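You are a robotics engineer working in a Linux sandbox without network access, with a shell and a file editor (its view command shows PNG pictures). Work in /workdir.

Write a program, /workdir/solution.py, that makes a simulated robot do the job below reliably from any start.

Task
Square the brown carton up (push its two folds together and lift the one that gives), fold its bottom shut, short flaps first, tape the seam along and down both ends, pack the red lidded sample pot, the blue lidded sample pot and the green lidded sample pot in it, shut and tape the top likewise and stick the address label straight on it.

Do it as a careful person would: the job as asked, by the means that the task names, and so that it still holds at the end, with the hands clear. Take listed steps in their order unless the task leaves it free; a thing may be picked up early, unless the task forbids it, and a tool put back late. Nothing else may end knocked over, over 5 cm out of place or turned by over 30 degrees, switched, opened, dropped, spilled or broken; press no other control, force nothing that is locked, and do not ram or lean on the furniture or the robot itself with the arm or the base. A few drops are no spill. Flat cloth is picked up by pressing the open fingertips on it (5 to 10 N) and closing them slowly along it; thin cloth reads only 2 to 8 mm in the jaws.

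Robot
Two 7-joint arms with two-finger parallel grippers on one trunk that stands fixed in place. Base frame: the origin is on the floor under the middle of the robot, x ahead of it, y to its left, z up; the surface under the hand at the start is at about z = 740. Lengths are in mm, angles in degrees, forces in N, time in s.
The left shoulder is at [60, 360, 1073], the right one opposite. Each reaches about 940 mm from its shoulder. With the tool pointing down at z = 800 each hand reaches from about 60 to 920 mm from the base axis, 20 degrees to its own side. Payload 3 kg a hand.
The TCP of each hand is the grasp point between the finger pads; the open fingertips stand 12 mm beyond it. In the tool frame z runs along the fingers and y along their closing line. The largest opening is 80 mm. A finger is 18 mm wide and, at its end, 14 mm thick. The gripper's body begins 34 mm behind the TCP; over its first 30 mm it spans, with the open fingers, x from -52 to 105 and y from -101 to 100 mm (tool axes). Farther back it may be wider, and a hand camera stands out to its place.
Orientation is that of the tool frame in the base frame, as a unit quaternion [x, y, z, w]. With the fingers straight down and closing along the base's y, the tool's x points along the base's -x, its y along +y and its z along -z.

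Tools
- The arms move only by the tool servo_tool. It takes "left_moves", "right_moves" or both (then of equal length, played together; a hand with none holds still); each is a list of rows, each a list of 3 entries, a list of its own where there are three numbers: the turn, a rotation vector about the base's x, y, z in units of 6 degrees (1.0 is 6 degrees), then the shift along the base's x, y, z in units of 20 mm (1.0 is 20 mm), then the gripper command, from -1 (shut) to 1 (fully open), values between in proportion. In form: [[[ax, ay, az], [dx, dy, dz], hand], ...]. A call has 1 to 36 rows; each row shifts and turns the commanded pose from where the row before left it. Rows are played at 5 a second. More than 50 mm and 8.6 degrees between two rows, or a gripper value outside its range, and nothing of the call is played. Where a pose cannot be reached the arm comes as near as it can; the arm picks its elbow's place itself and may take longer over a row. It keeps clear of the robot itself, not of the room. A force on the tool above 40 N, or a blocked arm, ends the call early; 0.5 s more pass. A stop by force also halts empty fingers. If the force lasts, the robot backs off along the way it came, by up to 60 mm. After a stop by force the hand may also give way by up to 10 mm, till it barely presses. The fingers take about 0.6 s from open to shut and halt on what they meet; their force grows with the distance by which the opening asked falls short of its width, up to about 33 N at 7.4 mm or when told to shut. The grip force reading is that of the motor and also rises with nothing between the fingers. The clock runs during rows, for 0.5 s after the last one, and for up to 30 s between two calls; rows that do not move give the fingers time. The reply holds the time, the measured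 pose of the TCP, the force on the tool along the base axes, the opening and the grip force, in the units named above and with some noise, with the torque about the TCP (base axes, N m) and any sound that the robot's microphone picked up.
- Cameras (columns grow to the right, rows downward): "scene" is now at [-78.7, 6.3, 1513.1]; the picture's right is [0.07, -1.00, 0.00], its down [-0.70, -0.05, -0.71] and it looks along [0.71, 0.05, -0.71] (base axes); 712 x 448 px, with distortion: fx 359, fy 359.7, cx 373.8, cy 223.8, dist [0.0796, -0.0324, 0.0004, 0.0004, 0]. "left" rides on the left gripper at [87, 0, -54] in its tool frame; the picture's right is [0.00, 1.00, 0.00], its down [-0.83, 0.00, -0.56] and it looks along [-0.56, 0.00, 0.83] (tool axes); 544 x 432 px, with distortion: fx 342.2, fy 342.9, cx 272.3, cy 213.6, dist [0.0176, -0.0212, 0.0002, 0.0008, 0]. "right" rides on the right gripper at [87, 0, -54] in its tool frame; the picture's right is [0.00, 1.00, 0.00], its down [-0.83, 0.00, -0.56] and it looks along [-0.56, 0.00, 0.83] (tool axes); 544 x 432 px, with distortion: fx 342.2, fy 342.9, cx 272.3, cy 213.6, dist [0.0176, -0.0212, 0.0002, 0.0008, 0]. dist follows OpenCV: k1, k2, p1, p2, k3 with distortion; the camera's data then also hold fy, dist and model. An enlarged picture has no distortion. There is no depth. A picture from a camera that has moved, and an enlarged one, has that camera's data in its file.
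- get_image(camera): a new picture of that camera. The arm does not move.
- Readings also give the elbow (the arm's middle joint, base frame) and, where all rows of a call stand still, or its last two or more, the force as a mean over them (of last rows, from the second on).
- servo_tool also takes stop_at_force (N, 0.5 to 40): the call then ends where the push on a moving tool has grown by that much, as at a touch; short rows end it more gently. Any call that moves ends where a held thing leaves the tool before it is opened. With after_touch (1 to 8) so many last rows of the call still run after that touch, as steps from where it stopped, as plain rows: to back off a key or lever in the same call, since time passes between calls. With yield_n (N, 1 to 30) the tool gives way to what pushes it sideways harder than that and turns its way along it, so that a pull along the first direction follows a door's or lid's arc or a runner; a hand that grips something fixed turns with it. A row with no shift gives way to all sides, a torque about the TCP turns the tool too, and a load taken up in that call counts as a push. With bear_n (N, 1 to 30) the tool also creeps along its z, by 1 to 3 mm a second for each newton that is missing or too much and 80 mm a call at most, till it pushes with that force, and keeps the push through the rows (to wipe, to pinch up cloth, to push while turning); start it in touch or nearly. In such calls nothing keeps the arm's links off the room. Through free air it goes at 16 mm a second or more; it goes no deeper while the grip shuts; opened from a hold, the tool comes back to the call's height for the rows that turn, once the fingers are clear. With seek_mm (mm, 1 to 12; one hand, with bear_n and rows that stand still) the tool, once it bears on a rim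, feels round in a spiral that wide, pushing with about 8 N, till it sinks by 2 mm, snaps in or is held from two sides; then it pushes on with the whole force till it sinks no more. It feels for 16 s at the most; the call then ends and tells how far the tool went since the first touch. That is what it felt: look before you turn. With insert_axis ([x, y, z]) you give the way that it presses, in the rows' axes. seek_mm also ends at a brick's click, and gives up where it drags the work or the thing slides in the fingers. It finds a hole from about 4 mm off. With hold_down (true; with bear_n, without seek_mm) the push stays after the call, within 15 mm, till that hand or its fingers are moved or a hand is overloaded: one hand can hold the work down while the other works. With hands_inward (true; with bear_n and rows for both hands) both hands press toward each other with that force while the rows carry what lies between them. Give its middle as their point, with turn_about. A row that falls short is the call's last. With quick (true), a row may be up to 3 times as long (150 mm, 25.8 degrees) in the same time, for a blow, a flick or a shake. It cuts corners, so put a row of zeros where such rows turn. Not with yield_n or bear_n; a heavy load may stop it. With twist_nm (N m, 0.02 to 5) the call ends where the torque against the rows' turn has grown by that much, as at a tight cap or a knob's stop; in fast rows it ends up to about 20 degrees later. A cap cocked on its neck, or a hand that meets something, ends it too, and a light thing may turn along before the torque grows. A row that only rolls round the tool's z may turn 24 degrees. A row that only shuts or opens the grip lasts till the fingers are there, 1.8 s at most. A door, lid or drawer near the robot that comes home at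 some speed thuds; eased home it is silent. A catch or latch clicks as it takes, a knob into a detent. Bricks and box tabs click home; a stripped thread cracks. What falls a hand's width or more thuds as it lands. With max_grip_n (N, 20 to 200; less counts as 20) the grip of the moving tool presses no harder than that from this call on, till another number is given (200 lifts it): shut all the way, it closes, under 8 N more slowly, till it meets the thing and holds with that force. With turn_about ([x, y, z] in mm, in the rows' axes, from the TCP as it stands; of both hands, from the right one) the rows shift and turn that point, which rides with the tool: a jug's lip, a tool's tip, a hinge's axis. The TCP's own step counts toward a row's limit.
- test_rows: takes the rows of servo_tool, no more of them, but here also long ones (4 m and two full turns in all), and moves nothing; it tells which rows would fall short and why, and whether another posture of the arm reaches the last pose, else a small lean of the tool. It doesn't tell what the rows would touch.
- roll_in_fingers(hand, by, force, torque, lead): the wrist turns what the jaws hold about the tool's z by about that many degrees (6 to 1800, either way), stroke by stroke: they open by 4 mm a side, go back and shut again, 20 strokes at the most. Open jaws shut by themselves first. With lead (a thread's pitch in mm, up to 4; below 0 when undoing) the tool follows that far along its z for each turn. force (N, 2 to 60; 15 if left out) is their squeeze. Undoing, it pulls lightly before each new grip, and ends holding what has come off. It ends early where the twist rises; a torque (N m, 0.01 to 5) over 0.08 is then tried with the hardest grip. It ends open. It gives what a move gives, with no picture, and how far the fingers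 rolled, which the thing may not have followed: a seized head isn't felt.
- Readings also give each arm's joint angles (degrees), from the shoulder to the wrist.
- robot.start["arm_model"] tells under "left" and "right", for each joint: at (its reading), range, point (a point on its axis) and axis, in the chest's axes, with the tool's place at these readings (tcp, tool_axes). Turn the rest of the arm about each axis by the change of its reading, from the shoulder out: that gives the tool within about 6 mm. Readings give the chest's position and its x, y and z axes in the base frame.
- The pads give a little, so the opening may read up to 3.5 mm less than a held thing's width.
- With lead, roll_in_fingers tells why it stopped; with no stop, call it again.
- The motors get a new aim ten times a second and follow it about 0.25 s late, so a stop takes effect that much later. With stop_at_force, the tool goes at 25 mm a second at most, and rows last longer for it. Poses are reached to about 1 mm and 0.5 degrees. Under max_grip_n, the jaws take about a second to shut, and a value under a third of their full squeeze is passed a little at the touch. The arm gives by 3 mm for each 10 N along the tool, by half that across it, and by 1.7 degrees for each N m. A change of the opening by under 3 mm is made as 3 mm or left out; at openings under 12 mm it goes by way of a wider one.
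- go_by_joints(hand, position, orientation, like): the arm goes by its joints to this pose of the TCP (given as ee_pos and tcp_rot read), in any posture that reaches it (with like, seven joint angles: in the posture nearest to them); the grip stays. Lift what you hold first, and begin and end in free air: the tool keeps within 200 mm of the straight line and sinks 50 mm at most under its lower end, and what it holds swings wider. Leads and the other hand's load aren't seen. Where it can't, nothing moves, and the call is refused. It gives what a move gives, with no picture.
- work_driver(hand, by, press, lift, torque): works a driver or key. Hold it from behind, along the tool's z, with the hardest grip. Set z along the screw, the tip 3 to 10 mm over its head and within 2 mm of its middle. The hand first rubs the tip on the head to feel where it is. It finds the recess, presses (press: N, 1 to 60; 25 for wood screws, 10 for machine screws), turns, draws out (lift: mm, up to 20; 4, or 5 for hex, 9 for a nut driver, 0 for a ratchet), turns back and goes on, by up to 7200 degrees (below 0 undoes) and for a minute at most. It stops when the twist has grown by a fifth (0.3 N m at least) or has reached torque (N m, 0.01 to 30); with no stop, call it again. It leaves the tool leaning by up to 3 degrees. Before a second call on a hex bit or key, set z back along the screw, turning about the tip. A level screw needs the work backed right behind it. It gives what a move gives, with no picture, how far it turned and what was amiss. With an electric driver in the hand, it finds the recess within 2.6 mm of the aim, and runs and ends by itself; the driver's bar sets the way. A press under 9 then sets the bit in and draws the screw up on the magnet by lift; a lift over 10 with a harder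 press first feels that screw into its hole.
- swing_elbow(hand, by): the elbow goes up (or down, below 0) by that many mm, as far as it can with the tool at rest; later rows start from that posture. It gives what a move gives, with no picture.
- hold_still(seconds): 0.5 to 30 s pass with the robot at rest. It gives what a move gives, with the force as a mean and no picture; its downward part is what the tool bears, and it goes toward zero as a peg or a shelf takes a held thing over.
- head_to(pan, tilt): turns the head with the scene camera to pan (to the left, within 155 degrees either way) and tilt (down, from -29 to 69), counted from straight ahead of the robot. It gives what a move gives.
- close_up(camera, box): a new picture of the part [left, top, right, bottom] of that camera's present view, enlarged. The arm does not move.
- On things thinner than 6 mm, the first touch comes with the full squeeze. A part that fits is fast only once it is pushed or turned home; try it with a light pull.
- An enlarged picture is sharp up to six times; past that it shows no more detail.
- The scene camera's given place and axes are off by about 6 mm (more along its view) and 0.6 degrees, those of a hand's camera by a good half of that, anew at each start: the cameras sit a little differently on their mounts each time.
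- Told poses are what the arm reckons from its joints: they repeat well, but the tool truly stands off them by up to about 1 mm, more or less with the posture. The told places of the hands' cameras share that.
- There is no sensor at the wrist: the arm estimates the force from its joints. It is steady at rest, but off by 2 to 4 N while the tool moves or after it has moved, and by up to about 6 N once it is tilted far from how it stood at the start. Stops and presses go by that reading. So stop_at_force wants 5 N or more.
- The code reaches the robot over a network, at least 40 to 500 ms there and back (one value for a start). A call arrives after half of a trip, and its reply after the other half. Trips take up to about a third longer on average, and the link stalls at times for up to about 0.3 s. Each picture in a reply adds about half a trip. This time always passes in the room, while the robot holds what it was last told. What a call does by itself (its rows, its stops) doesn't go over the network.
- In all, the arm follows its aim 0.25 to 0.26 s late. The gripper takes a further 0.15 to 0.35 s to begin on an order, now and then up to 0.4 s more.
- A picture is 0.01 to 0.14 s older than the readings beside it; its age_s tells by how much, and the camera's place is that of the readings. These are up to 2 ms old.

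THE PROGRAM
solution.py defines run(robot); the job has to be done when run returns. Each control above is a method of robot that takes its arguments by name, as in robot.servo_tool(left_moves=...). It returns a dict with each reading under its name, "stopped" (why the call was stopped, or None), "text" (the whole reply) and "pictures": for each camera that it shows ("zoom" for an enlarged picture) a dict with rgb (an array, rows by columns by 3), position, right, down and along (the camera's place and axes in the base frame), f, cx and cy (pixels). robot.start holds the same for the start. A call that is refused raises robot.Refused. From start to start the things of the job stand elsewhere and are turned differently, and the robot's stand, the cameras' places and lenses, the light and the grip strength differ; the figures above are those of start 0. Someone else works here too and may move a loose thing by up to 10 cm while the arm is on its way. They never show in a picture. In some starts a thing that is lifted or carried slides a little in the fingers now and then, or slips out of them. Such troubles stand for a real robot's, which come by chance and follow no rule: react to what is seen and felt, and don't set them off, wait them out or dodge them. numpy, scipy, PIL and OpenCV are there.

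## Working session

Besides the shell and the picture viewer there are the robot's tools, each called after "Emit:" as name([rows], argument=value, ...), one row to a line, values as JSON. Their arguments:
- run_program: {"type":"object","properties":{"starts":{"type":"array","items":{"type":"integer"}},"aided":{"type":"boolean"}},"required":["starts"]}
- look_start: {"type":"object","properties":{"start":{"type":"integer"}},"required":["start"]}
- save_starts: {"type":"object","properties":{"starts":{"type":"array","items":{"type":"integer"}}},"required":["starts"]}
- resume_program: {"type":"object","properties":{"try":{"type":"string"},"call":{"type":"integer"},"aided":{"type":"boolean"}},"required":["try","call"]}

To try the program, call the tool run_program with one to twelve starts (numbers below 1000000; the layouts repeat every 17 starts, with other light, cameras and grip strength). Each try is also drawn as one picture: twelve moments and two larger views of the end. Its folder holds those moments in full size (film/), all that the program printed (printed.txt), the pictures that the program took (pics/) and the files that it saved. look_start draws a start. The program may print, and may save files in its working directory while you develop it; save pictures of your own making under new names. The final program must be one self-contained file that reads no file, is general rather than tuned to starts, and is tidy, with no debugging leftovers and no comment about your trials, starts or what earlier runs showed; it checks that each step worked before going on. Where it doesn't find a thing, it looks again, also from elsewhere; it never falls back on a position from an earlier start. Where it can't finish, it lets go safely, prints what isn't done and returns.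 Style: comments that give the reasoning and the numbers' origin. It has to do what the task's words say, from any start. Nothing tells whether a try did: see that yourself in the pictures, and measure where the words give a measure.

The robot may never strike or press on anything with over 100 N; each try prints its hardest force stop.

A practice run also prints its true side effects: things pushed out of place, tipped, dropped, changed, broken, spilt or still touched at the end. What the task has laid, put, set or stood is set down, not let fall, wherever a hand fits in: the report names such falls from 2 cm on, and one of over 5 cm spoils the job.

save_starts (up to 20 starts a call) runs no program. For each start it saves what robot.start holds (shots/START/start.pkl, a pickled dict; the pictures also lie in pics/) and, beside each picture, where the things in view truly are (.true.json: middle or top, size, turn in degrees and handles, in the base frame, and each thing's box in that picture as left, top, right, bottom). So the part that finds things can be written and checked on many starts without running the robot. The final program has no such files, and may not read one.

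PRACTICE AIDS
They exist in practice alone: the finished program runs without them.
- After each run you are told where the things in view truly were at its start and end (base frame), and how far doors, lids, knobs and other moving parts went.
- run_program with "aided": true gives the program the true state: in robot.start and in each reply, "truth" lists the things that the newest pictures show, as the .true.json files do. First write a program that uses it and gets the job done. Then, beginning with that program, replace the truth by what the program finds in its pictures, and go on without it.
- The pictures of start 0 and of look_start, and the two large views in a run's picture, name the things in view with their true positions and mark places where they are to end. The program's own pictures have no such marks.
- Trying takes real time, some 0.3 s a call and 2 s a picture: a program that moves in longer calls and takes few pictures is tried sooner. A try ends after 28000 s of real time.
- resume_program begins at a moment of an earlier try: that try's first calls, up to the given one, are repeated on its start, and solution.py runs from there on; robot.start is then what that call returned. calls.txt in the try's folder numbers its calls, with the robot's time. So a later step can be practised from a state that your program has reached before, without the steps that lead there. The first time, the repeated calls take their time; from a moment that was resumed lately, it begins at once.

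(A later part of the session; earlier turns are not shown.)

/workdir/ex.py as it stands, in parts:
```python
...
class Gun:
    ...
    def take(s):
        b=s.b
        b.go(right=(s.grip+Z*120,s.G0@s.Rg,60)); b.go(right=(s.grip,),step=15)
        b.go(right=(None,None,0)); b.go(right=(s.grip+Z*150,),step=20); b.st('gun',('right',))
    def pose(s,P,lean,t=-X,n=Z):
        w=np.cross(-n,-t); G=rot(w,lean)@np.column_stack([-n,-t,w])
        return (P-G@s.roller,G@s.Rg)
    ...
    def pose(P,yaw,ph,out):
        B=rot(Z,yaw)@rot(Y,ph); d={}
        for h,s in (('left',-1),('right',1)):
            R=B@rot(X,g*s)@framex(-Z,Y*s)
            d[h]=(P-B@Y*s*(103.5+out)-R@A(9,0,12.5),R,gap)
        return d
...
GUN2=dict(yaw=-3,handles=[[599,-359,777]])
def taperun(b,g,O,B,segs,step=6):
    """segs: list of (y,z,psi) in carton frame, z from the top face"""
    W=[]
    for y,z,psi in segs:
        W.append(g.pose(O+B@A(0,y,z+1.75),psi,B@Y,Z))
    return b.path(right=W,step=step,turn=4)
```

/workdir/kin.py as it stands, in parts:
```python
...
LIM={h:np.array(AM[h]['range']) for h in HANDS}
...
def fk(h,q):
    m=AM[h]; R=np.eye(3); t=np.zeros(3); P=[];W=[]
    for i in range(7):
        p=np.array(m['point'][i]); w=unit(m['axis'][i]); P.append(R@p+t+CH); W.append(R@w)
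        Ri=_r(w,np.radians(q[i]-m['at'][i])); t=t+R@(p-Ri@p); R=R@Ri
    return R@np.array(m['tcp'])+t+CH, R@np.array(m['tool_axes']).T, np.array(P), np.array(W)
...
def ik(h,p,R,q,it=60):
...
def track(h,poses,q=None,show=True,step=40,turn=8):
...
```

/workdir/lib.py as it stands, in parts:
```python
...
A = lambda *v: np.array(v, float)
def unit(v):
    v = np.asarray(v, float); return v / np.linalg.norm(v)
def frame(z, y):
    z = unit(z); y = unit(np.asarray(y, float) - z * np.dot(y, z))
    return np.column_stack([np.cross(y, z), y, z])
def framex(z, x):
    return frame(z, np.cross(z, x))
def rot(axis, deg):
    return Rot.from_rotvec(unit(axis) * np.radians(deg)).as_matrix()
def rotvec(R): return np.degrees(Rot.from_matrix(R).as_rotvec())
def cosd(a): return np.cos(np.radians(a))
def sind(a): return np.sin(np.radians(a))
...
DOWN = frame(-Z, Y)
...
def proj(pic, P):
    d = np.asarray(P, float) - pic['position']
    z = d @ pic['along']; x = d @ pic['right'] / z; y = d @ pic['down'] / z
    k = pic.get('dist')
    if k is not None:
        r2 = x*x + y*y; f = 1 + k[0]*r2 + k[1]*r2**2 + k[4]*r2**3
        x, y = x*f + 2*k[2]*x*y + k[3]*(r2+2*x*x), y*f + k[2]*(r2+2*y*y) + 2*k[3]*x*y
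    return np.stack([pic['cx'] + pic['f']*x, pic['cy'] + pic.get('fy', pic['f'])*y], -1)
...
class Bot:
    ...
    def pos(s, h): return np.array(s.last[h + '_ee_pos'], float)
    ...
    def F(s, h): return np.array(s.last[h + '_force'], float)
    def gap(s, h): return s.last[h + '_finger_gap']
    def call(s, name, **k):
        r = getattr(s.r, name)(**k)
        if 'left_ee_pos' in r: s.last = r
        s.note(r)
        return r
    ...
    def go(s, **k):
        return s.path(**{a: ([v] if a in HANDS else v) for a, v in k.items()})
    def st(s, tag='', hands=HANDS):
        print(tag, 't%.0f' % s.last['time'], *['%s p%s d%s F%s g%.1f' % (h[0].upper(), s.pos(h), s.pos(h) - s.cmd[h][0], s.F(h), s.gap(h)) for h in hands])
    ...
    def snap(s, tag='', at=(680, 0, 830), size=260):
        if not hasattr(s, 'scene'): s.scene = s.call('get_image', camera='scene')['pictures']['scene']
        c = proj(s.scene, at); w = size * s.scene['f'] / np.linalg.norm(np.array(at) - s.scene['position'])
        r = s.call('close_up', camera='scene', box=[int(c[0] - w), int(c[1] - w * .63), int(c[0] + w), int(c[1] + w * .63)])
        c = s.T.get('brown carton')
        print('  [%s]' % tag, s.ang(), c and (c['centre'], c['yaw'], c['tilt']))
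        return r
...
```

View /workdir/v/m.png

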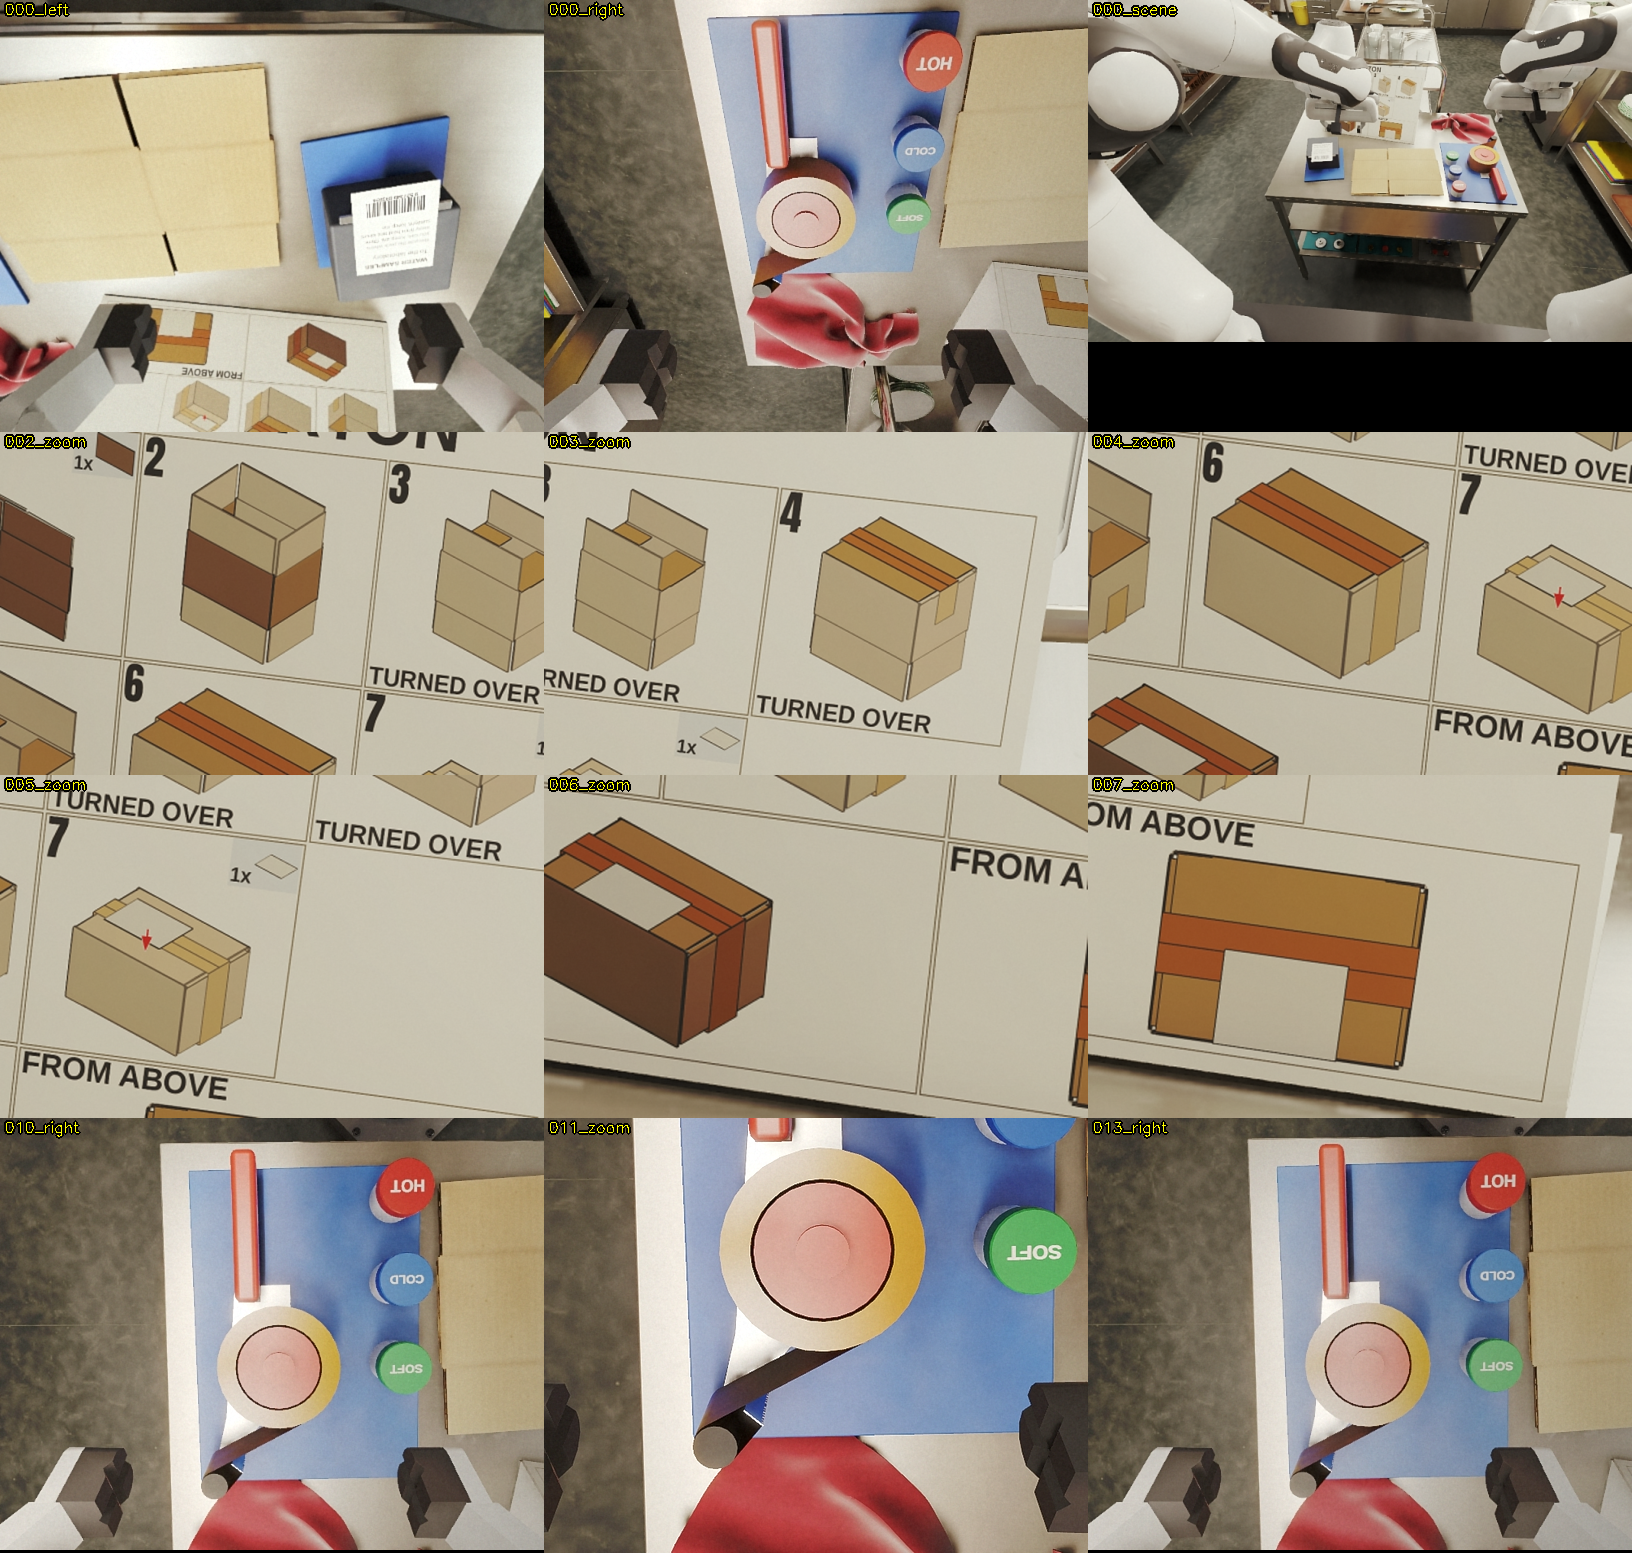

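```bash
cd /workdir; cat > scan.py <<'E'
exec(open('/workdir/kin.py').read())
def gp(P,lean,t,beta,flip,at=45):
    w=np.cross(-Z,-t); G=rot(w,lean)@np.column_stack([-Z,-t,w])
    Rg=rot(Y,-beta)@DOWN@(rot(Z,180) if flip else np.eye(3))
    return P-G@A(234.8-at,-33.1,3),G@Rg
rng=np.random.default_rng(0)
def best(O,yaw,beta,flip):
    B=rot(Z,yaw); S=[(-116,-55,-50),(-116,0,-50),(-104,12,-20),(-50,12,0),(50,12,0),(104,12,30),(116,0,55),(116,-55,55),(116,-55,35)]
    P=[gp(O+B@A(0,y,z),ps,B@Y,beta,flip) for y,z,ps in S]
    res=[]
    for j5 in (-140,-70,0,70,140):
      for j7 in (-150,-45,60):
        q,ep,ea=ik('right',*P[0],A(10,25,0,120,j5,40,j7),80)
        if ep>1 or ea>1: continue
        Q=np.array([q]+track('right',P[1:],q,show=False,step=60,turn=12))
        err=max(np.linalg.norm(fk('right',qq)[0]-p[0])+np.linalg.norm(rotvec(fk('right',qq)[1]@p[1].T)) for qq,p in zip(Q,P))
        mg=np.minimum(Q-LIM['right'][:,0],LIM['right'][:,1]-Q).min(0)
        res.append((err>2,-mg.min(),err,mg.argmin()+1,Q))
    res.sort(key=lambda r:r[:2])
    return res[0] if res else None
if __name__=='__main__':
  for yaw in (-20,0,25,50,90):
    for beta,flip in ((15,0),(15,1),(30,1),(45,1)):
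        r=best(A(628,20,924),yaw,beta,flip)
        if r is None: print(yaw,beta,flip,'none'); continue
        Q=r[4]; print(yaw,beta,flip,'err %.0f margin %.0f j%d'%(r[2],-r[1],r[3]),Q[0].round(),Q[4].round(),Q[-2].round())
E
time python3 scan.py
```

```text
-20 15 0 err 70 margin 13 j4 [  26.   -3.   -3.  157. -144.   59.   36.] [ 43.  16.   3. 106. -90.  63. -61.] [  68.   81.  -49.   30.  -29.   75. -139.]
-20 15 1 err 179 margin 1 j7 [  20.   -3.    2.  157. -143.   59. -144.] [  35.   17.   13.  106.  -92.   65. -208.] [  58.   83.   -8.   15.  -72.   86. -208.]
-20 30 1 err 227 margin 1 j7 [  19.   -7.   -4.  155. -162.   40. -136.] [  16.   17.   32.  103.  -79.   62. -208.] [  46.   77.   44.   28. -118.  105. -208.]
-20 45 1 none
0 15 0 none
0 15 1 none
0 30 1 err 13 margin 1 j2 [ -86.   98.   80.  136. -157.   32.  113.] [ -30.   63.   97.  114. -123.   82.   91.] [ 74.  78. -48.  33. -27.  73.  37.]
0 45 1 err 66 margin 15 j4 [  9.   7.  -3. 135. 125.  35. -86.] [ 23.  11.  16. 108. -55.  35.  76.] [ 70.  80. -49.  21. -14.  91.  31.]
25 15 0 err 34 margin 1 j6 [ -53.   73.   63.  119.  -35.  -31. -172.] [  79.   23.  -44.  126.   14.  -32. -173.] [ 117.   86.  -82.  105.    3.   -0. -151.]
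25 15 1 err 37 margin 1 j6 [-55.  77.  68. 120. -28. -29.  -3.] [ 56.  18. -15. 125.  24. -32. -11.] [117.  88. -82. 105.  12.  -0.  22.]
25 30 1 err 0 margin 17 j6 [-60.  78.  70. 116. -46.  -6.  14.] [ 76.  16. -33. 118.  56. -14. -38.] [115.  74. -76.  98.  -8.  21.  30.]
25 45 1 err 0 margin 40 j6 [-18.  30.  24. 107.  80.  43. -66.] [ 40.   8.  -7. 118. -28.  11.  34.] [ 65.  41.  -1.  81. -74.  68.  53.]
50 15 0 err 80 margin 1 j5 [ -2.  47.  11.  82.  99.  53. 100.] [ 34.   7.   2. 114. 138.  21.  36.] [127.  42. -71. 123. 163.  31. -35.]
50 15 1 err 12 margin 1 j2 [ -6.  48.  16.  82.  96.  51. -80.] [  34.    7.    2.  114.  138.   21. -144.] [ 137.   98.  -85.  117.  163.   19. -122.]
50 30 1 err 0 margin 19 j2 [-19.  57.  38.  74.  55.  47. -59.] [  35.    8.    5.  113.   96.    8. -102.] [ 132.   80.  -76.  110.  132.    1. -106.]
50 45 1 err 0 margin 40 j2 [  2.  59.   2.  56.  65.  74. -50.] [ 36.   7.   1. 117.  39.  15. -47.] [ 64.  17.  -0. 118. -98.  47.  66.]
90 15 0 none
90 15 1 none
90 30 1 none
90 45 1 none
real	0m17.092s
user	0m16.985s
sys	0m0.088s
```

```bash
cd /workdir; cat > solution.py <<'E'
exec(open('/workdir/ex.py').read())
def run(robot):
    b = Bot(robot); b.g['left']=50
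    b.cmd['left']=(b.pos('left')-Z*7,b.R('left'))
    b.go(right=([620,-330,960],DOWN,0)); b.call('get_image',camera='right'); g=b.T['red tape gun']; print(g)
    u=A(cosd(g['yaw']),sind(g['yaw']),0); H=A(*g['handles'][0]); G=rot(Z,g['yaw'])
    for du in (0,50):
        b.go(right=(H+u*du+Z*45,G@DOWN),step=20); b.st('pre',('right',))
        b.go(right=(H+u*du+Z*15,),step=3,stop_at_force=5); b.st('touch',('right',))
        b.go(right=(H+u*du+Z*50,))
    # side view of the gun
    R=frame(unit([0,-.05,-1]),Y)
    R=rot(X,-25)@framex(-Z,Y)
    b.go(right=(H+u*60+Z*150,DOWN,80))
    b.go(right=(H+u*100+Y*60+Z*110,R,80)); b.call('get_image',camera='right')
    b.go(right=(H+u*100+Z*170,DOWN,80))
E
```

```text
(no output)
```

Emit:
resume_program(try="028_start2", call=74, aided=true)

```text
start 2: the program ran to its end; ended at 147 s after 12 calls; force stops 0; side effects: wc carton back bottom is still touched; wc carton front bottom is still touched; picture: runs/029_start2/film.png
truly, at the start (base frame, mm): brown carton middle [674.0, 77.0, 742.0], turned -83.0 degrees; red lidded sample pot middle [582.0, -216.0, 770.0], turned -93.0 degrees; brown carton inside top [624.0, 71.0, 813.0], turned -83.0 degrees; blue lidded sample pot middle [662.0, -220.0, 770.0], turned -93.0 degrees; green lidded sample pot middle [741.0, -224.0, 770.0], turned -93.0 degrees; address label middle [712.0, 337.0, 823.0], turned -101.0 degrees; red tape gun middle [694.0, -347.0, 777.0], turned -3.0 degrees; sample board middle [703.0, -308.0, 744.0], turned -93.0 degrees; brown carton left bottom flap middle [583.0, 97.0, 748.0], turned to 0.0 degrees (shut 90.0, open 0.0); label feeder middle [745.0, 331.0, 785.0], turned -101.0 degrees; brown carton left wall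 middle [670.0, 107.0, 748.0], turned to 2.0 degrees (shut 90.0, open 0.0); brown carton front bottom flap middle [583.0, 66.0, 742.0], turned to 0.0 degrees (shut 90.0, open 0.0); brown carton right bottom flap middle [607.0, -102.0, 744.0], turned to -0.0 degrees (shut 90.0, open 0.0); brown carton back bottom flap middle [600.0, -73.0, 751.0], turned to 0.0 degrees (shut 90.0, open 0.0); label board middle [729.0, 334.0, 744.0], turned -101.0 degrees; brown carton right wall middle [694.0, -92.0, 744.0], turned to 2.0 degrees (shut 90.0, open 0.0)
truly, at the end (base frame, mm): brown carton middle [557.0, 27.0, 866.0], turned -94.0 degrees; red lidded sample pot middle [582.0, -216.0, 770.0], turned -93.0 degrees; brown carton inside top [629.0, 22.0, 916.0], turned -94.0 degrees; blue lidded sample pot middle [661.0, -221.0, 770.0], turned -92.0 degrees; green lidded sample pot middle [739.0, -216.0, 770.0], turned -100.0 degrees; address label middle [712.0, 337.0, 823.0], turned -101.0 degrees; brown carton left bottom flap middle [632.0, 86.0, 917.0], turned to 91.1 degrees (shut 90.0, open 0.0); brown carton left wall middle [636.0, 121.0, 866.0], turned to 88.1 degrees (shut 90.0, open 0.0); brown carton front bottom flap middle [593.0, 24.0, 922.0], turned to 90.4 degrees (shut 90.0, open 0.0); brown carton back bottom flap middle [664.0, 15.0, 922.0], turned to 90.4 degrees (shut 90.0, open 0.0); brown carton back wall middle [700.0, 12.0, 866.0], turned to 91.9 degrees (shut 90.0, open 0.0); brown carton right bottom flap middle [625.0, -46.0, 918.0], turned to 91.1 degrees (shut 90.0, open 0.0); brown carton left top flap middle [636.0, 121.0, 779.0], turned to 0.0 degrees (shut 90.0, open 0.0); brown carton right wall middle [621.0, -82.0, 866.0], turned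 to 88.1 degrees (shut 90.0, open 0.0); brown carton front top flap middle [558.0, 27.0, 775.0], turned to 1.0 degrees (shut 90.0, open 0.0); brown carton back top flap middle [699.0, 12.0, 775.0], turned to 1.0 degrees (shut 90.0, open 0.0)
truly, parts that move: brown carton left bottom flap turns from 90 (shut) to 0 (open) degrees: 0 at the start, 0 to 91.1 on the way, 91.1 at the end; brown carton left wall turns from 90 (shut) to 0 (open) degrees: 2 at the start, 2 to 88.1 on the way, 88.1 at the end; brown carton front bottom flap turns from 90 (shut) to 0 (open) degrees: 0 at the start, 0 to 90.4 on the way, 90.4 at the end; brown carton right bottom flap turns from 90 (shut) to 0 (open) degrees: -0 at the start, -0 to 91.1 on the way, 91.1 at the end; brown carton back bottom flap turns from 90 (shut) to 0 (open) degrees: 0 at the start, 0 to 90.4 on the way, 90.4 at the end; brown carton right wall turns from 90 (shut) to 0 (open) degrees: 2 at the start, 2 to 88.1 on the way, 88.1 at the end; brown carton back wall turns from 90 (shut) to 0 (open) degrees: 91.9 at the start, 91.9 to 91.9 on the way, 91.9 at the end; brown carton left top flap turns from 90 (shut) to 0 (open) degrees: 0 at the start, 0 to 0 on the way, 0 at the end
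{'name': 'red tape gun', 'centre': [668.0, -313.0, 950.0], 'size': [307.0, 125.0, 58.0], 'yaw': 0.0, 'tilt': 14, 'foot_top_z': [883.0, 1016.0], 'handles': [[577.0, -331.0, 973.0]]}
pre t131 R p[ 576.8 -330.4 1017.7] d[-0.2  0.6 -0.3] F[-1.3 -1.4 -5.9] g21.8
touch t133 R p[ 576.6 -331.3  987.9] d[-0.4 -0.3 -0.1] F[-1.8  0.6 -4.1] g21.8
pre t135 R p[ 627.  -330.5 1017.5] d[ 0.   0.5 -0.5] F[-1.5  0.  -4.5] g21.8
touch t138 R p[ 626.6 -331.   987.6] d[-0.4  0.  -0.4] F[ 0.   0.7 -5.1] g21.8
```

```bash
cd /workdir; cat > solution.py <<'E'
exec(open('/workdir/ex.py').read())
def run(robot):
    b = Bot(robot); b.g['left']=50
    b.cmd['left']=(b.pos('left')-Z*7,b.R('left'))
    g=GUN2
    u=A(cosd(g['yaw']),sind(g['yaw']),0); H=A(*g['handles'][0]); G=rot(Z,g['yaw'])
    b.go(right=(H+Z*100,G@DOWN,0))
    for du in (0,50):
        b.go(right=(H+u*du+Z*45,G@DOWN),step=20); b.st('pre',('right',))
        b.go(right=(H+u*du+Z*15,),step=3,stop_at_force=5); b.st('touch',('right',))
        b.go(right=(H+u*du+Z*50,))
    b.go(right=(H+u*60+Z*150,DOWN,80))
    R=rot(X,20)@framex(-Z,Y*-1)
    b.go(right=(H+u*80+Z*150,framex(-Z,-Y)))
    b.go(right=(H+u*80-Y*60+Z*110,R,80)); b.call('get_image',camera='right')
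    b.go(right=(H+u*80-Y*120+Z*70,rot(X,20)@R,80)); b.call('get_image',camera='right')
    b.go(right=(H+u*100+Z*170,framex(-Z,-Y),80))
E
```

```text
(no output)
```

Emit:
resume_program(try="027_start2", call=70, aided=true)

```text
start 2: the program ran to its end; ended at 140 s after 14 calls; force stops 0; side effects: wc carton back bottom is still touched; wc carton front bottom is still touched; picture: runs/030_start2/film.png
truly, at the start (base frame, mm): brown carton middle [674.0, 77.0, 742.0], turned -83.0 degrees; red lidded sample pot middle [582.0, -216.0, 770.0], turned -93.0 degrees; brown carton inside top [624.0, 71.0, 813.0], turned -83.0 degrees; blue lidded sample pot middle [662.0, -220.0, 770.0], turned -93.0 degrees; green lidded sample pot middle [741.0, -224.0, 770.0], turned -93.0 degrees; address label middle [712.0, 337.0, 823.0], turned -101.0 degrees; red tape gun middle [694.0, -347.0, 777.0], turned -3.0 degrees; sample board middle [703.0, -308.0, 744.0], turned -93.0 degrees; brown carton left bottom flap middle [583.0, 97.0, 748.0], turned to 0.0 degrees (shut 90.0, open 0.0); label feeder middle [745.0, 331.0, 785.0], turned -101.0 degrees; brown carton left wall middle [670.0, 107.0, 748.0], turned to 2.0 degrees (shut 90.0, open 0.0); brown carton front bottom flap middle [583.0, 66.0, 742.0], turned to 0.0 degrees (shut 90.0, open 0.0); brown carton right bottom flap middle [607.0, -102.0, 744.0], turned to -0.0 degrees (shut 90.0, open 0.0); brown carton back bottom flap middle [600.0, -73.0, 751.0], turned to 0.0 degrees (shut 90.0, open 0.0); label board middle [729.0, 334.0, 744.0], turned -101.0 degrees; brown carton right wall middle [694.0, -92.0, 744.0], turned to 2.0 degrees (shut 90.0, open 0.0)
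truly, at the end (base frame, mm): brown carton middle [558.0, 27.0, 866.0], turned -94.0 degrees; red lidded sample pot middle [582.0, -216.0, 770.0], turned -93.0 degrees; brown carton inside top [630.0, 22.0, 916.0], turned -94.0 degrees; blue lidded sample pot middle [661.0, -220.0, 770.0], turned -93.0 degrees; green lidded sample pot middle [740.0, -224.0, 770.0], turned -93.0 degrees; address label middle [712.0, 337.0, 823.0], turned -101.0 degrees; brown carton left bottom flap middle [633.0, 86.0, 918.0], turned to 91.1 degrees (shut 90.0, open 0.0); brown carton left wall middle [637.0, 121.0, 866.0], turned to 88.1 degrees (shut 90.0, open 0.0); brown carton front bottom flap middle [594.0, 24.0, 926.0], turned to 83.8 degrees (shut 90.0, open 0.0); brown carton back bottom flap middle [666.0, 15.0, 926.0], turned to 83.1 degrees (shut 90.0, open 0.0); brown carton back wall middle [701.0, 12.0, 866.0], turned to 91.9 degrees (shut 90.0, open 0.0); brown carton right bottom flap middle [626.0, -47.0, 918.0], turned to 91.1 degrees (shut 90.0, open 0.0); brown carton left top flap middle [637.0, 121.0, 779.0], turned to 0.0 degrees (shut 90.0, open 0.0); red tape gun middle [695.0, -347.0, 777.0], turned -3.0 degrees; brown carton right wall middle [622.0, -82.0, 866.0], turned to 88.1 degrees (shut 90.0, open 0.0); brown carton back top flap middle [700.0, 12.0, 775.0], turned to 1.9 degrees (shut 90.0, open 0.0)
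truly, parts that move: brown carton left bottom flap turns from 90 (shut) to 0 (open) degrees: 0 at the start, 0 to 91.1 on the way, 91.1 at the end; brown carton left wall turns from 90 (shut) to 0 (open) degrees: 2 at the start, 2 to 88.1 on the way, 88.1 at the end; brown carton front bottom flap turns from 90 (shut) to 0 (open) degrees: 0 at the start, 0 to 90.4 on the way, 83.8 at the end; brown carton right bottom flap turns from 90 (shut) to 0 (open) degrees: -0 at the start, -0 to 91.1 on the way, 91.1 at the end; brown carton back bottom flap turns from 90 (shut) to 0 (open) degrees: 0 at the start, 0 to 90.4 on the way, 83.1 at the end; brown carton right wall turns from 90 (shut) to 0 (open) degrees: 2 at the start, 2 to 88.1 on the way, 88.1 at the end; brown carton back wall turns from 90 (shut) to 0 (open) degrees: 91.9 at the start, 91.9 to 91.9 on the way, 91.9 at the end; brown carton left top flap turns from 90 (shut) to 0 (open) degrees: 0 at the start, 0 to 0 on the way, 0 at the end
pre t123 R p[ 598.5 -359.1  822.3] d[-0.5 -0.1  0.3] F[-1.8  0.   0.8] g0.0
   STOP in row 8 (right hand): the force on the tool changed by as much as 
touch t125 R p[ 598.5 -359.1  806.2] d[0. 0. 0.] F[-1.7 -0.6  0.5] g0.0
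pre t127 R p[ 648.4 -361.7  821.3] d[-0.5 -0.1 -0.7] F[-0.2 -0.8  0.7] g0.0
   STOP in row 8 (right hand): the force on the tool changed by as much as 
touch t130 R p[ 648.8 -361.5  806.4] d[0. 0. 0.] F[ 0.3 -0.3 -1.4] g0.0
```

```bash
cd /workdir; ./lm 2 700 right
```

```text
(no output)
```

View /workdir/v/m.png

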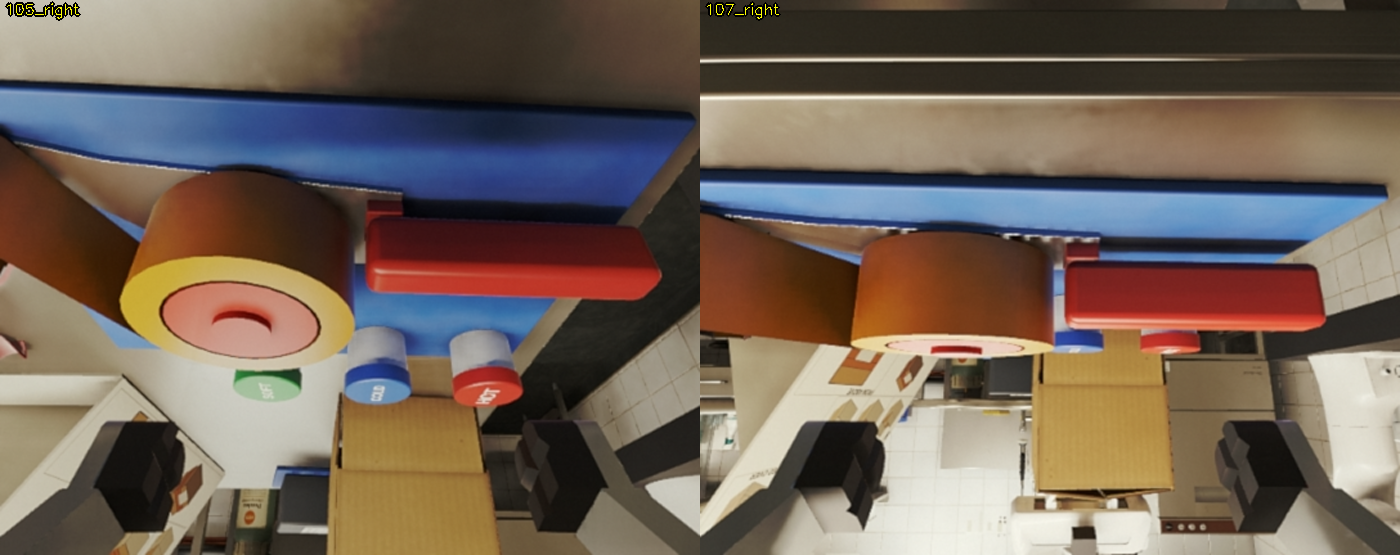

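```bash
cd /workdir; python3 - <<'E'
s=open('scan.py').read()
s=s.replace("def best(O,yaw,beta,flip):","def best(O,yaw,beta,flip,p0=-50,p1=55):").replace("S=[(-116,-55,-50),(-116,0,-50),(-104,12,-20),(-50,12,0),(50,12,0),(104,12,30),(116,0,55),(116,-55,55),(116,-55,35)]","S=[(-116,-55,p0),(-116,0,p0),(-104,12,p0/2),(-50,12,0),(50,12,0),(104,12,p1/2),(116,0,p1),(116,-55,p1),(116,-55,p1-20)]")
s=s[:s.index("if __name__")]
open('scan.py','w').write(s)
E
cat > s2.py <<'E'
exec(open('/workdir/scan.py').read())
for O,z in ((A(628,20,924),0),):
  for yaw in (-4,20,40,60,90):
    for beta,flip in ((15,0),(28,1)):
        r=best(O if yaw<50 else O-A(30,60,0),yaw,beta,flip,-25,50)
        if r is None: print(yaw,beta,flip,'none'); continue
        Q=r[4]; print(yaw,beta,flip,'err %.0f margin %.0f j%d'%(r[2],-r[1],r[3]),Q[0].round(),Q[4].round(),Q[-2].round())
E
python3 s2.py
```

```text
-4 15 0 err 0 margin 9 j5 [  22.   -1.   -5.  139. -155.   37.    9.] [  38.   11.    4.  113. -103.   45.  -58.] [  58.   61.    0.   52.  -88.   71. -120.]
-4 28 1 err 17 margin 11 j4 [110.  74. -90. 139. 143.  37. -48.] [112.  62. -86. 114.  46.  14.  22.] [ 73.  82. -61.  29. -12.  73.  37.]
20 15 0 err 0 margin 3 j5 [ -65.   82.   85.  118. -161.   26.  -74.] [ -15.   13.   53.  114. -135.   27.  -48.] [  57.   35.    2.   94. -110.   55.  -99.]
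20 28 1 err 0 margin 23 j2 [ -64.   76.   83.  116. -130.   21.   84.] [ -38.   36.   83.  115. -114.   38.   93.] [ 58.  37.   4.  88. -92.  60.  68.]
40 15 0 err 0 margin 19 j6 [ -44.   75.   69.   89. -123.   -9. -107.] [ -44.   65.   91.  117. -145.   30.  -95.] [  52.   20.    7.  116. -136.   46.  -82.]
40 28 1 err 0 margin 10 j6 [ -4.  27.  19. 102.  93.  30. -93.] [  41.   11.    1.  106.  125.   -2. -124.] [ 115.   64.  -61.   94.  123.  -19. -107.]
60 15 0 err 22 margin 1 j5 [ -50.   98.   90.   97.  -46.   24. -208.] [ -55.   68.   88.  120. -124.    4. -127.] [ -42.   55.   90.  148. -163.   53. -112.]
60 28 1 err 0 margin 9 j5 [-40.  56.  66.  94.  23.  31. -64.] [  22.   -3.   10.  126.   95.   25. -110.] [ -29.  -83.   94.  140.  155.   27. -126.]
90 15 0 err 0 margin 10 j4 [ 11.  65.  -3.  42.  80.  84. 100.] [ 16.   4.   0. 121.  87.  68.  57.] [ 35. -18.  -2. 164. 125.  58. -23.]
90 28 1 none
```

```bash
cd /workdir; cat > solution.py <<'E'
exec(open('/workdir/ex.py').read())
def run(robot):
    b = Bot(robot); b.g['left']=50; b.T['red tape gun']=GUN2
    b.cmd['left']=(b.pos('left')-Z*10,b.R('left'))
    g=Gun(b); g.take()
    O=A(629,19.5,922); B=rot(Z,-4)
    def J(): print(b.last['right_joint angles'])
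    def S(t=''):
        b.st(t); J(); b.snap(t,(630,-20,900),200)
    b.go(right=([700,-300,1000],)); J()
    b.go(right=([760,-230,1060],g.pose(O,-70,B@Y,Z)[1])); J()
    taperun(b,g,O,B,[(-130,30,-25)],30); J()
    taperun(b,g,O,B,[(-130,-55,-25)],20); S('pre')
    taperun(b,g,O,B,[(-112,-55,-25)],3); S('touch')
    taperun(b,g,O,B,[(-112,-5,-25)]); S('up')
    taperun(b,g,O,B,[(-110,3,-25),(-104,8,-15),(-90,8,0),(-30,8,0)]); S('top')
E
```

```text
(no output)
```

Emit:
resume_program(try="027_start2", call=70, aided=true)

```text
start 2: the program ran to its end; ended at 150 s after 16 calls; force stops 0; side effects: wc gun is still touched; wc carton back bottom is still touched; wc carton front bottom is still touched; picture: runs/031_start2/film.png
truly, at the start (base frame, mm): brown carton middle [674.0, 77.0, 742.0], turned -83.0 degrees; red lidded sample pot middle [582.0, -216.0, 770.0], turned -93.0 degrees; brown carton inside top [624.0, 71.0, 813.0], turned -83.0 degrees; blue lidded sample pot middle [662.0, -220.0, 770.0], turned -93.0 degrees; green lidded sample pot middle [741.0, -224.0, 770.0], turned -93.0 degrees; address label middle [712.0, 337.0, 823.0], turned -101.0 degrees; red tape gun middle [694.0, -347.0, 777.0], turned -3.0 degrees; sample board middle [703.0, -308.0, 744.0], turned -93.0 degrees; brown carton left bottom flap middle [583.0, 97.0, 748.0], turned to 0.0 degrees (shut 90.0, open 0.0); label feeder middle [745.0, 331.0, 785.0], turned -101.0 degrees; brown carton left wall middle [670.0, 107.0, 748.0], turned to 2.0 degrees (shut 90.0, open 0.0); brown carton front bottom flap middle [583.0, 66.0, 742.0], turned to 0.0 degrees (shut 90.0, open 0.0); brown carton right bottom flap middle [607.0, -102.0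, 744.0], turned to -0.0 degrees (shut 90.0, open 0.0); brown carton back bottom flap middle [600.0, -73.0, 751.0], turned to 0.0 degrees (shut 90.0, open 0.0); label board middle [729.0, 334.0, 744.0], turned -101.0 degrees; brown carton right wall middle [694.0, -92.0, 744.0], turned to 2.0 degrees (shut 90.0, open 0.0)
truly, at the end (base frame, mm): brown carton middle [557.0, 28.0, 866.0], turned -94.0 degrees; red lidded sample pot middle [582.0, -216.0, 770.0], turned -93.0 degrees; brown carton inside top [628.0, 22.0, 916.0], turned -94.0 degrees; blue lidded sample pot middle [662.0, -220.0, 770.0], turned -93.0 degrees; green lidded sample pot middle [740.0, -225.0, 770.0], turned -93.0 degrees; address label middle [712.0, 337.0, 823.0], turned -101.0 degrees; brown carton left bottom flap middle [632.0, 86.0, 917.0], turned to 91.1 degrees (shut 90.0, open 0.0); brown carton left wall middle [636.0, 122.0, 866.0], turned to 88.3 degrees (shut 90.0, open 0.0); red tape gun middle [624.0, -83.0, 1081.0], turned -97.0 degrees; brown carton front bottom flap middle [592.0, 25.0, 922.0], turned to 90.4 degrees (shut 90.0, open 0.0); brown carton back bottom flap middle [664.0, 15.0, 922.0], turned to 90.4 degrees (shut 90.0, open 0.0); brown carton back wall middle [700.0, 13.0, 866.0], turned to 91.7 degrees (shut 90.0, open 0.0); brown carton right bottom flap middle [624.0, -46.0, 918.0], turned to 91.1 degrees (shut 90.0, open 0.0); brown carton left top flap middle [636.0, 122.0, 779.0], turned to 0.0 degrees (shut 90.0, open 0.0); brown carton right wall middle [620.0, -81.0, 866.0], turned to 88.3 degrees (shut 90.0, open 0.0); brown carton front top flap middle [557.0, 28.0, 775.0], turned to 0.9 degrees (shut 90.0, open 0.0)
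truly, parts that move: brown carton left bottom flap turns from 90 (shut) to 0 (open) degrees: 0 at the start, 0 to 91.1 on the way, 91.1 at the end; brown carton left wall turns from 90 (shut) to 0 (open) degrees: 2 at the start, 2 to 88.3 on the way, 88.3 at the end; brown carton front bottom flap turns from 90 (shut) to 0 (open) degrees: 0 at the start, 0 to 90.4 on the way, 90.4 at the end; brown carton right bottom flap turns from 90 (shut) to 0 (open) degrees: -0 at the start, -0 to 91.1 on the way, 91.1 at the end; brown carton back bottom flap turns from 90 (shut) to 0 (open) degrees: 0 at the start, 0 to 90.4 on the way, 90.4 at the end; brown carton right wall turns from 90 (shut) to 0 (open) degrees: 2 at the start, 2 to 88.3 on the way, 88.3 at the end; brown carton back wall turns from 90 (shut) to 0 (open) degrees: 91.9 at the start, 91.7 to 91.9 on the way, 91.7 at the end; brown carton left top flap turns from 90 (shut) to 0 (open) degrees: 0 at the start, 0 to 0 on the way, 0 at the end
gun t128 R p[ 643.4 -360.6  925.6] d[-0.5  0.8  0.6] F[ 0.3 -0.7 -5.1] g21.8
[15.1, 14.3, -9.6, 115.6, -0.3, 35.6, 9.1]
   SHORT right 12.0 14.7 [14.5, 15.8, -3.8, 113.9, -163.1, 30.8, 68.8] ['an: row 16 (row 16: joint 5 at its end (1 is at the shoulder); short by 5.0 mm and 7.0 degrees)']
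[14.5, 15.8, -3.8, 113.9, -163.1, 30.8, 68.8]
[17.6, -9.6, -3.1, 135.6, -151.7, 24.5, 2.0]
pre t138 L p[635.9  94.7 938.3] d[ 0.1  0.  10. ] F[-3.   1.5 11.9] g49.0 R p[ 615.  -219.4 1026. ] d[-0.2  0.9 -0.8] F[ 1.5  2.7 -3.3] g21.8
[18.8, -1.3, -2.6, 139.8, -157.7, 36.3, 10.7]
  [pre] bbf=90.4 bw=91.9 fbf=90.4 ftf=0.9 lbf=91.1 ltf=0 lw=88.1 rbf=91.1 rw=88.1 ([557.0, 27.0, 866.0], -94.0, 90)
touch t140 L p[635.9  94.7 938.2] d[0.1 0.  9.9] F[-3.1  1.7 11.6] g49.0 R p[ 617.  -203.5 1025.1] d[ 0.5 -1.1 -1.7] F[ 1.8 -1.2 -3.4] g21.8
[19.6, -0.3, -1.6, 138.8, -154.1, 36.8, 7.4]
  [touch] bbf=90.4 bw=91.9 fbf=90.4 ftf=0.9 lbf=91.1 ltf=0 lw=88.1 rbf=91.1 rw=88.1 ([557.0, 27.0, 866.0], -94.0, 90)
up t143 L p[636.   95.  938.3] d[ 0.2  0.3 10. ] F[-3.1  2.4 11.4] g49.0 R p[ 617.  -202.9 1075.2] d[ 0.5 -0.5 -1.6] F[ 0.3 -0.4 -3.5] g21.8
[18.8, -5.5, -1.7, 136.7, -150.6, 29.9, 2.2]
  [up] bbf=90.4 bw=91.9 fbf=90.4 ftf=0.9 lbf=91.1 ltf=0 lw=88.1 rbf=91.1 rw=88.1 ([557.0, 27.0, 867.0], -94.0, 90)
top t149 L p[635.8  95.1 938.2] d[0.  0.4 9.9] F[-4.2  2.9 11.5] g49.3 R p[ 629.1  -47.2 1122.8] d[ 1.5 -3.5  1.2] F[ 0.7 -5.7  2.5] g29.4
[24.6, 2.9, 10.0, 122.7, -110.2, 40.8, -55.5]
  [top] bbf=90.4 bw=91.7 fbf=90.4 ftf=0.9 lbf=91.1 ltf=0 lw=88.3 rbf=91.1 rw=88.3 ([557.0, 28.0, 866.0], -94.0, 90)
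```

```bash
cd /workdir; ./lm 2 700 zoom '2,$p'
```

```text
(no output)
```

View /workdir/v/m.png

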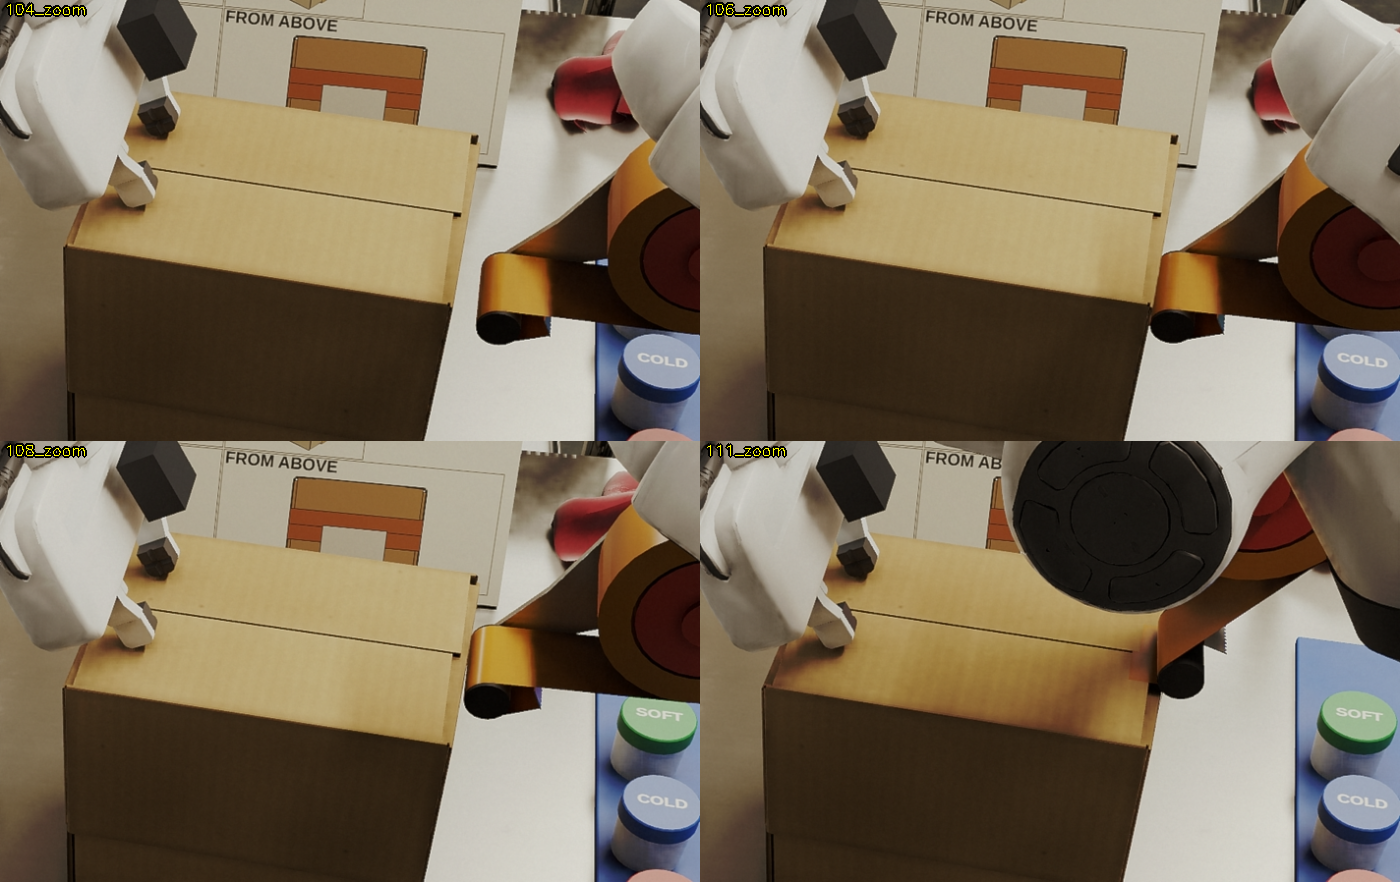

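```bash
cd /workdir; python3 -c "
import cv2
i=cv2.imread('runs/031_start2/pics/111_zoom.png'); print(i.shape)
f=cv2.imread('runs/031_start2/film.png'); print(f.shape)
h,w=i.shape[:2]
c=i[int(h*.25):int(h*.8),int(w*.45):int(w*.9)]
cv2.imwrite('v/m.png',cv2.resize(c,None,fx=2.5,fy=2.5,interpolation=cv2.INTER_CUBIC))
"
```

```text
(449, 712, 3)
(1000, 1280, 3)
```

View /workdir/v/m.png

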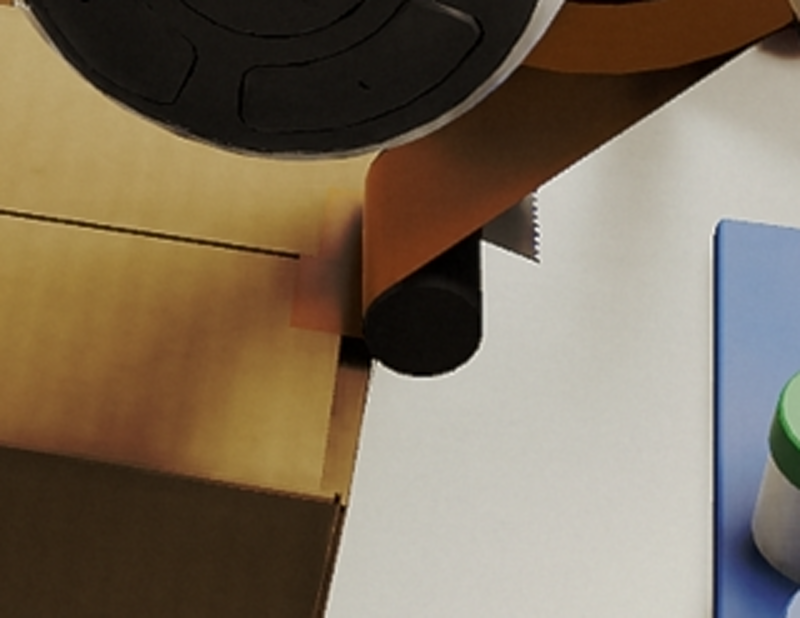

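```bash
cd /workdir; cat runs/031_start2/calls.txt | tail -17 | head -12 | tr '\n' ';'; cat >> ex.py <<'E'
def gunlog(b,g,O,B,tag='',pic=True):
    """roller place by the hand's pose and by the truth, carton frame (y,z from top face)"""
    p,R=b.pos('right'),b.R('right'); G=R@g.Rg.T; r=B.T@(p+G@g.roller-O)-A(0,0,1.75)
    s='%s t%.0f hand:%s F%s g%.1f L%s'%(tag,b.last['time'],r,B.T@b.F('right'),b.gap('right'),b.F('left'))
    if pic:
        if not hasattr(b,'scene'): b.scene=b.call('get_image',camera='scene')['pictures']['scene']
        c=proj(b.scene,O+Z*30); w=260*b.scene['f']/np.linalg.norm(O-b.scene['position'])
        b.call('close_up',camera='scene',box=[int(c[0]-w),int(c[1]-w*.63),int(c[0]+w),int(c[1]+w*.63)])
        t=b.T.get('red tape gun')
        if t:
            d=B.T@(A(*t['centre'])-A(*t['handles'][0])); psi=np.degrees(np.arctan2(-d[1],-d[2]))-np.degrees(np.arctan2(17,94.3))
            s+=' truepsi %.1f handpsi %.1f'%(psi,np.degrees(np.arctan2(-(B.T@G)[1,0],-G[2,0])))
        s+=' '+' '.join('%s=%g'%(n[0],b.T[n]['now']) for n in b.T if 'flap' in n and n[0] in 'fb' and b.T[n]['now']>20)
        s+=' '+str([n for n in b.T if 'tape' in n and 'gun' not in n])
    print(s)
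E
cat > solution.py <<'E'
exec(open('/workdir/ex.py').read())
def run(robot):
    b = Bot(robot); b.g['left']=50; b.T['red tape gun']=GUN2
    b.cmd['left']=(b.pos('left')-Z*10,b.R('left'))
    g=Gun(b)
    O=A(629,19.5,922); B=rot(Z,-4)
    def M(y,z,psi,pic=True,step=4):
        r=taperun(b,g,O,B,[(y,z,psi)],step); gunlog(b,g,O,B,str((y,z,psi)),pic)
        if 'sound' in r: print(r['sound'])
    M(-125,-55,-35)
    for y in (-118,-114,-110): M(y,-55,-35,False)
    M(-110,-40,-35,False); M(-110,-20,-35); M(-110,-8,-35,False); M(-110,2,-35,False); M(-108,8,-35); M(-102,12,-30,False); M(-95,12,-25)
    M(-85,11,-20,False);M(-70,10,-20);M(-50,9,-20,False);M(-30,9,-20)
E
```

```text
70 120.2 s close_up;71 122.6 s servo_tool;72 124.7 s servo_tool;73 125.9 s servo_tool;74 128.2 s servo_tool;75 129.4 s servo_tool;76 133.2 s servo_tool;77 136.8 s servo_tool;78 138.3 s servo_tool;79 138.4 s get_image;80 138.5 s close_up;81 140.3 s servo_tool;
```

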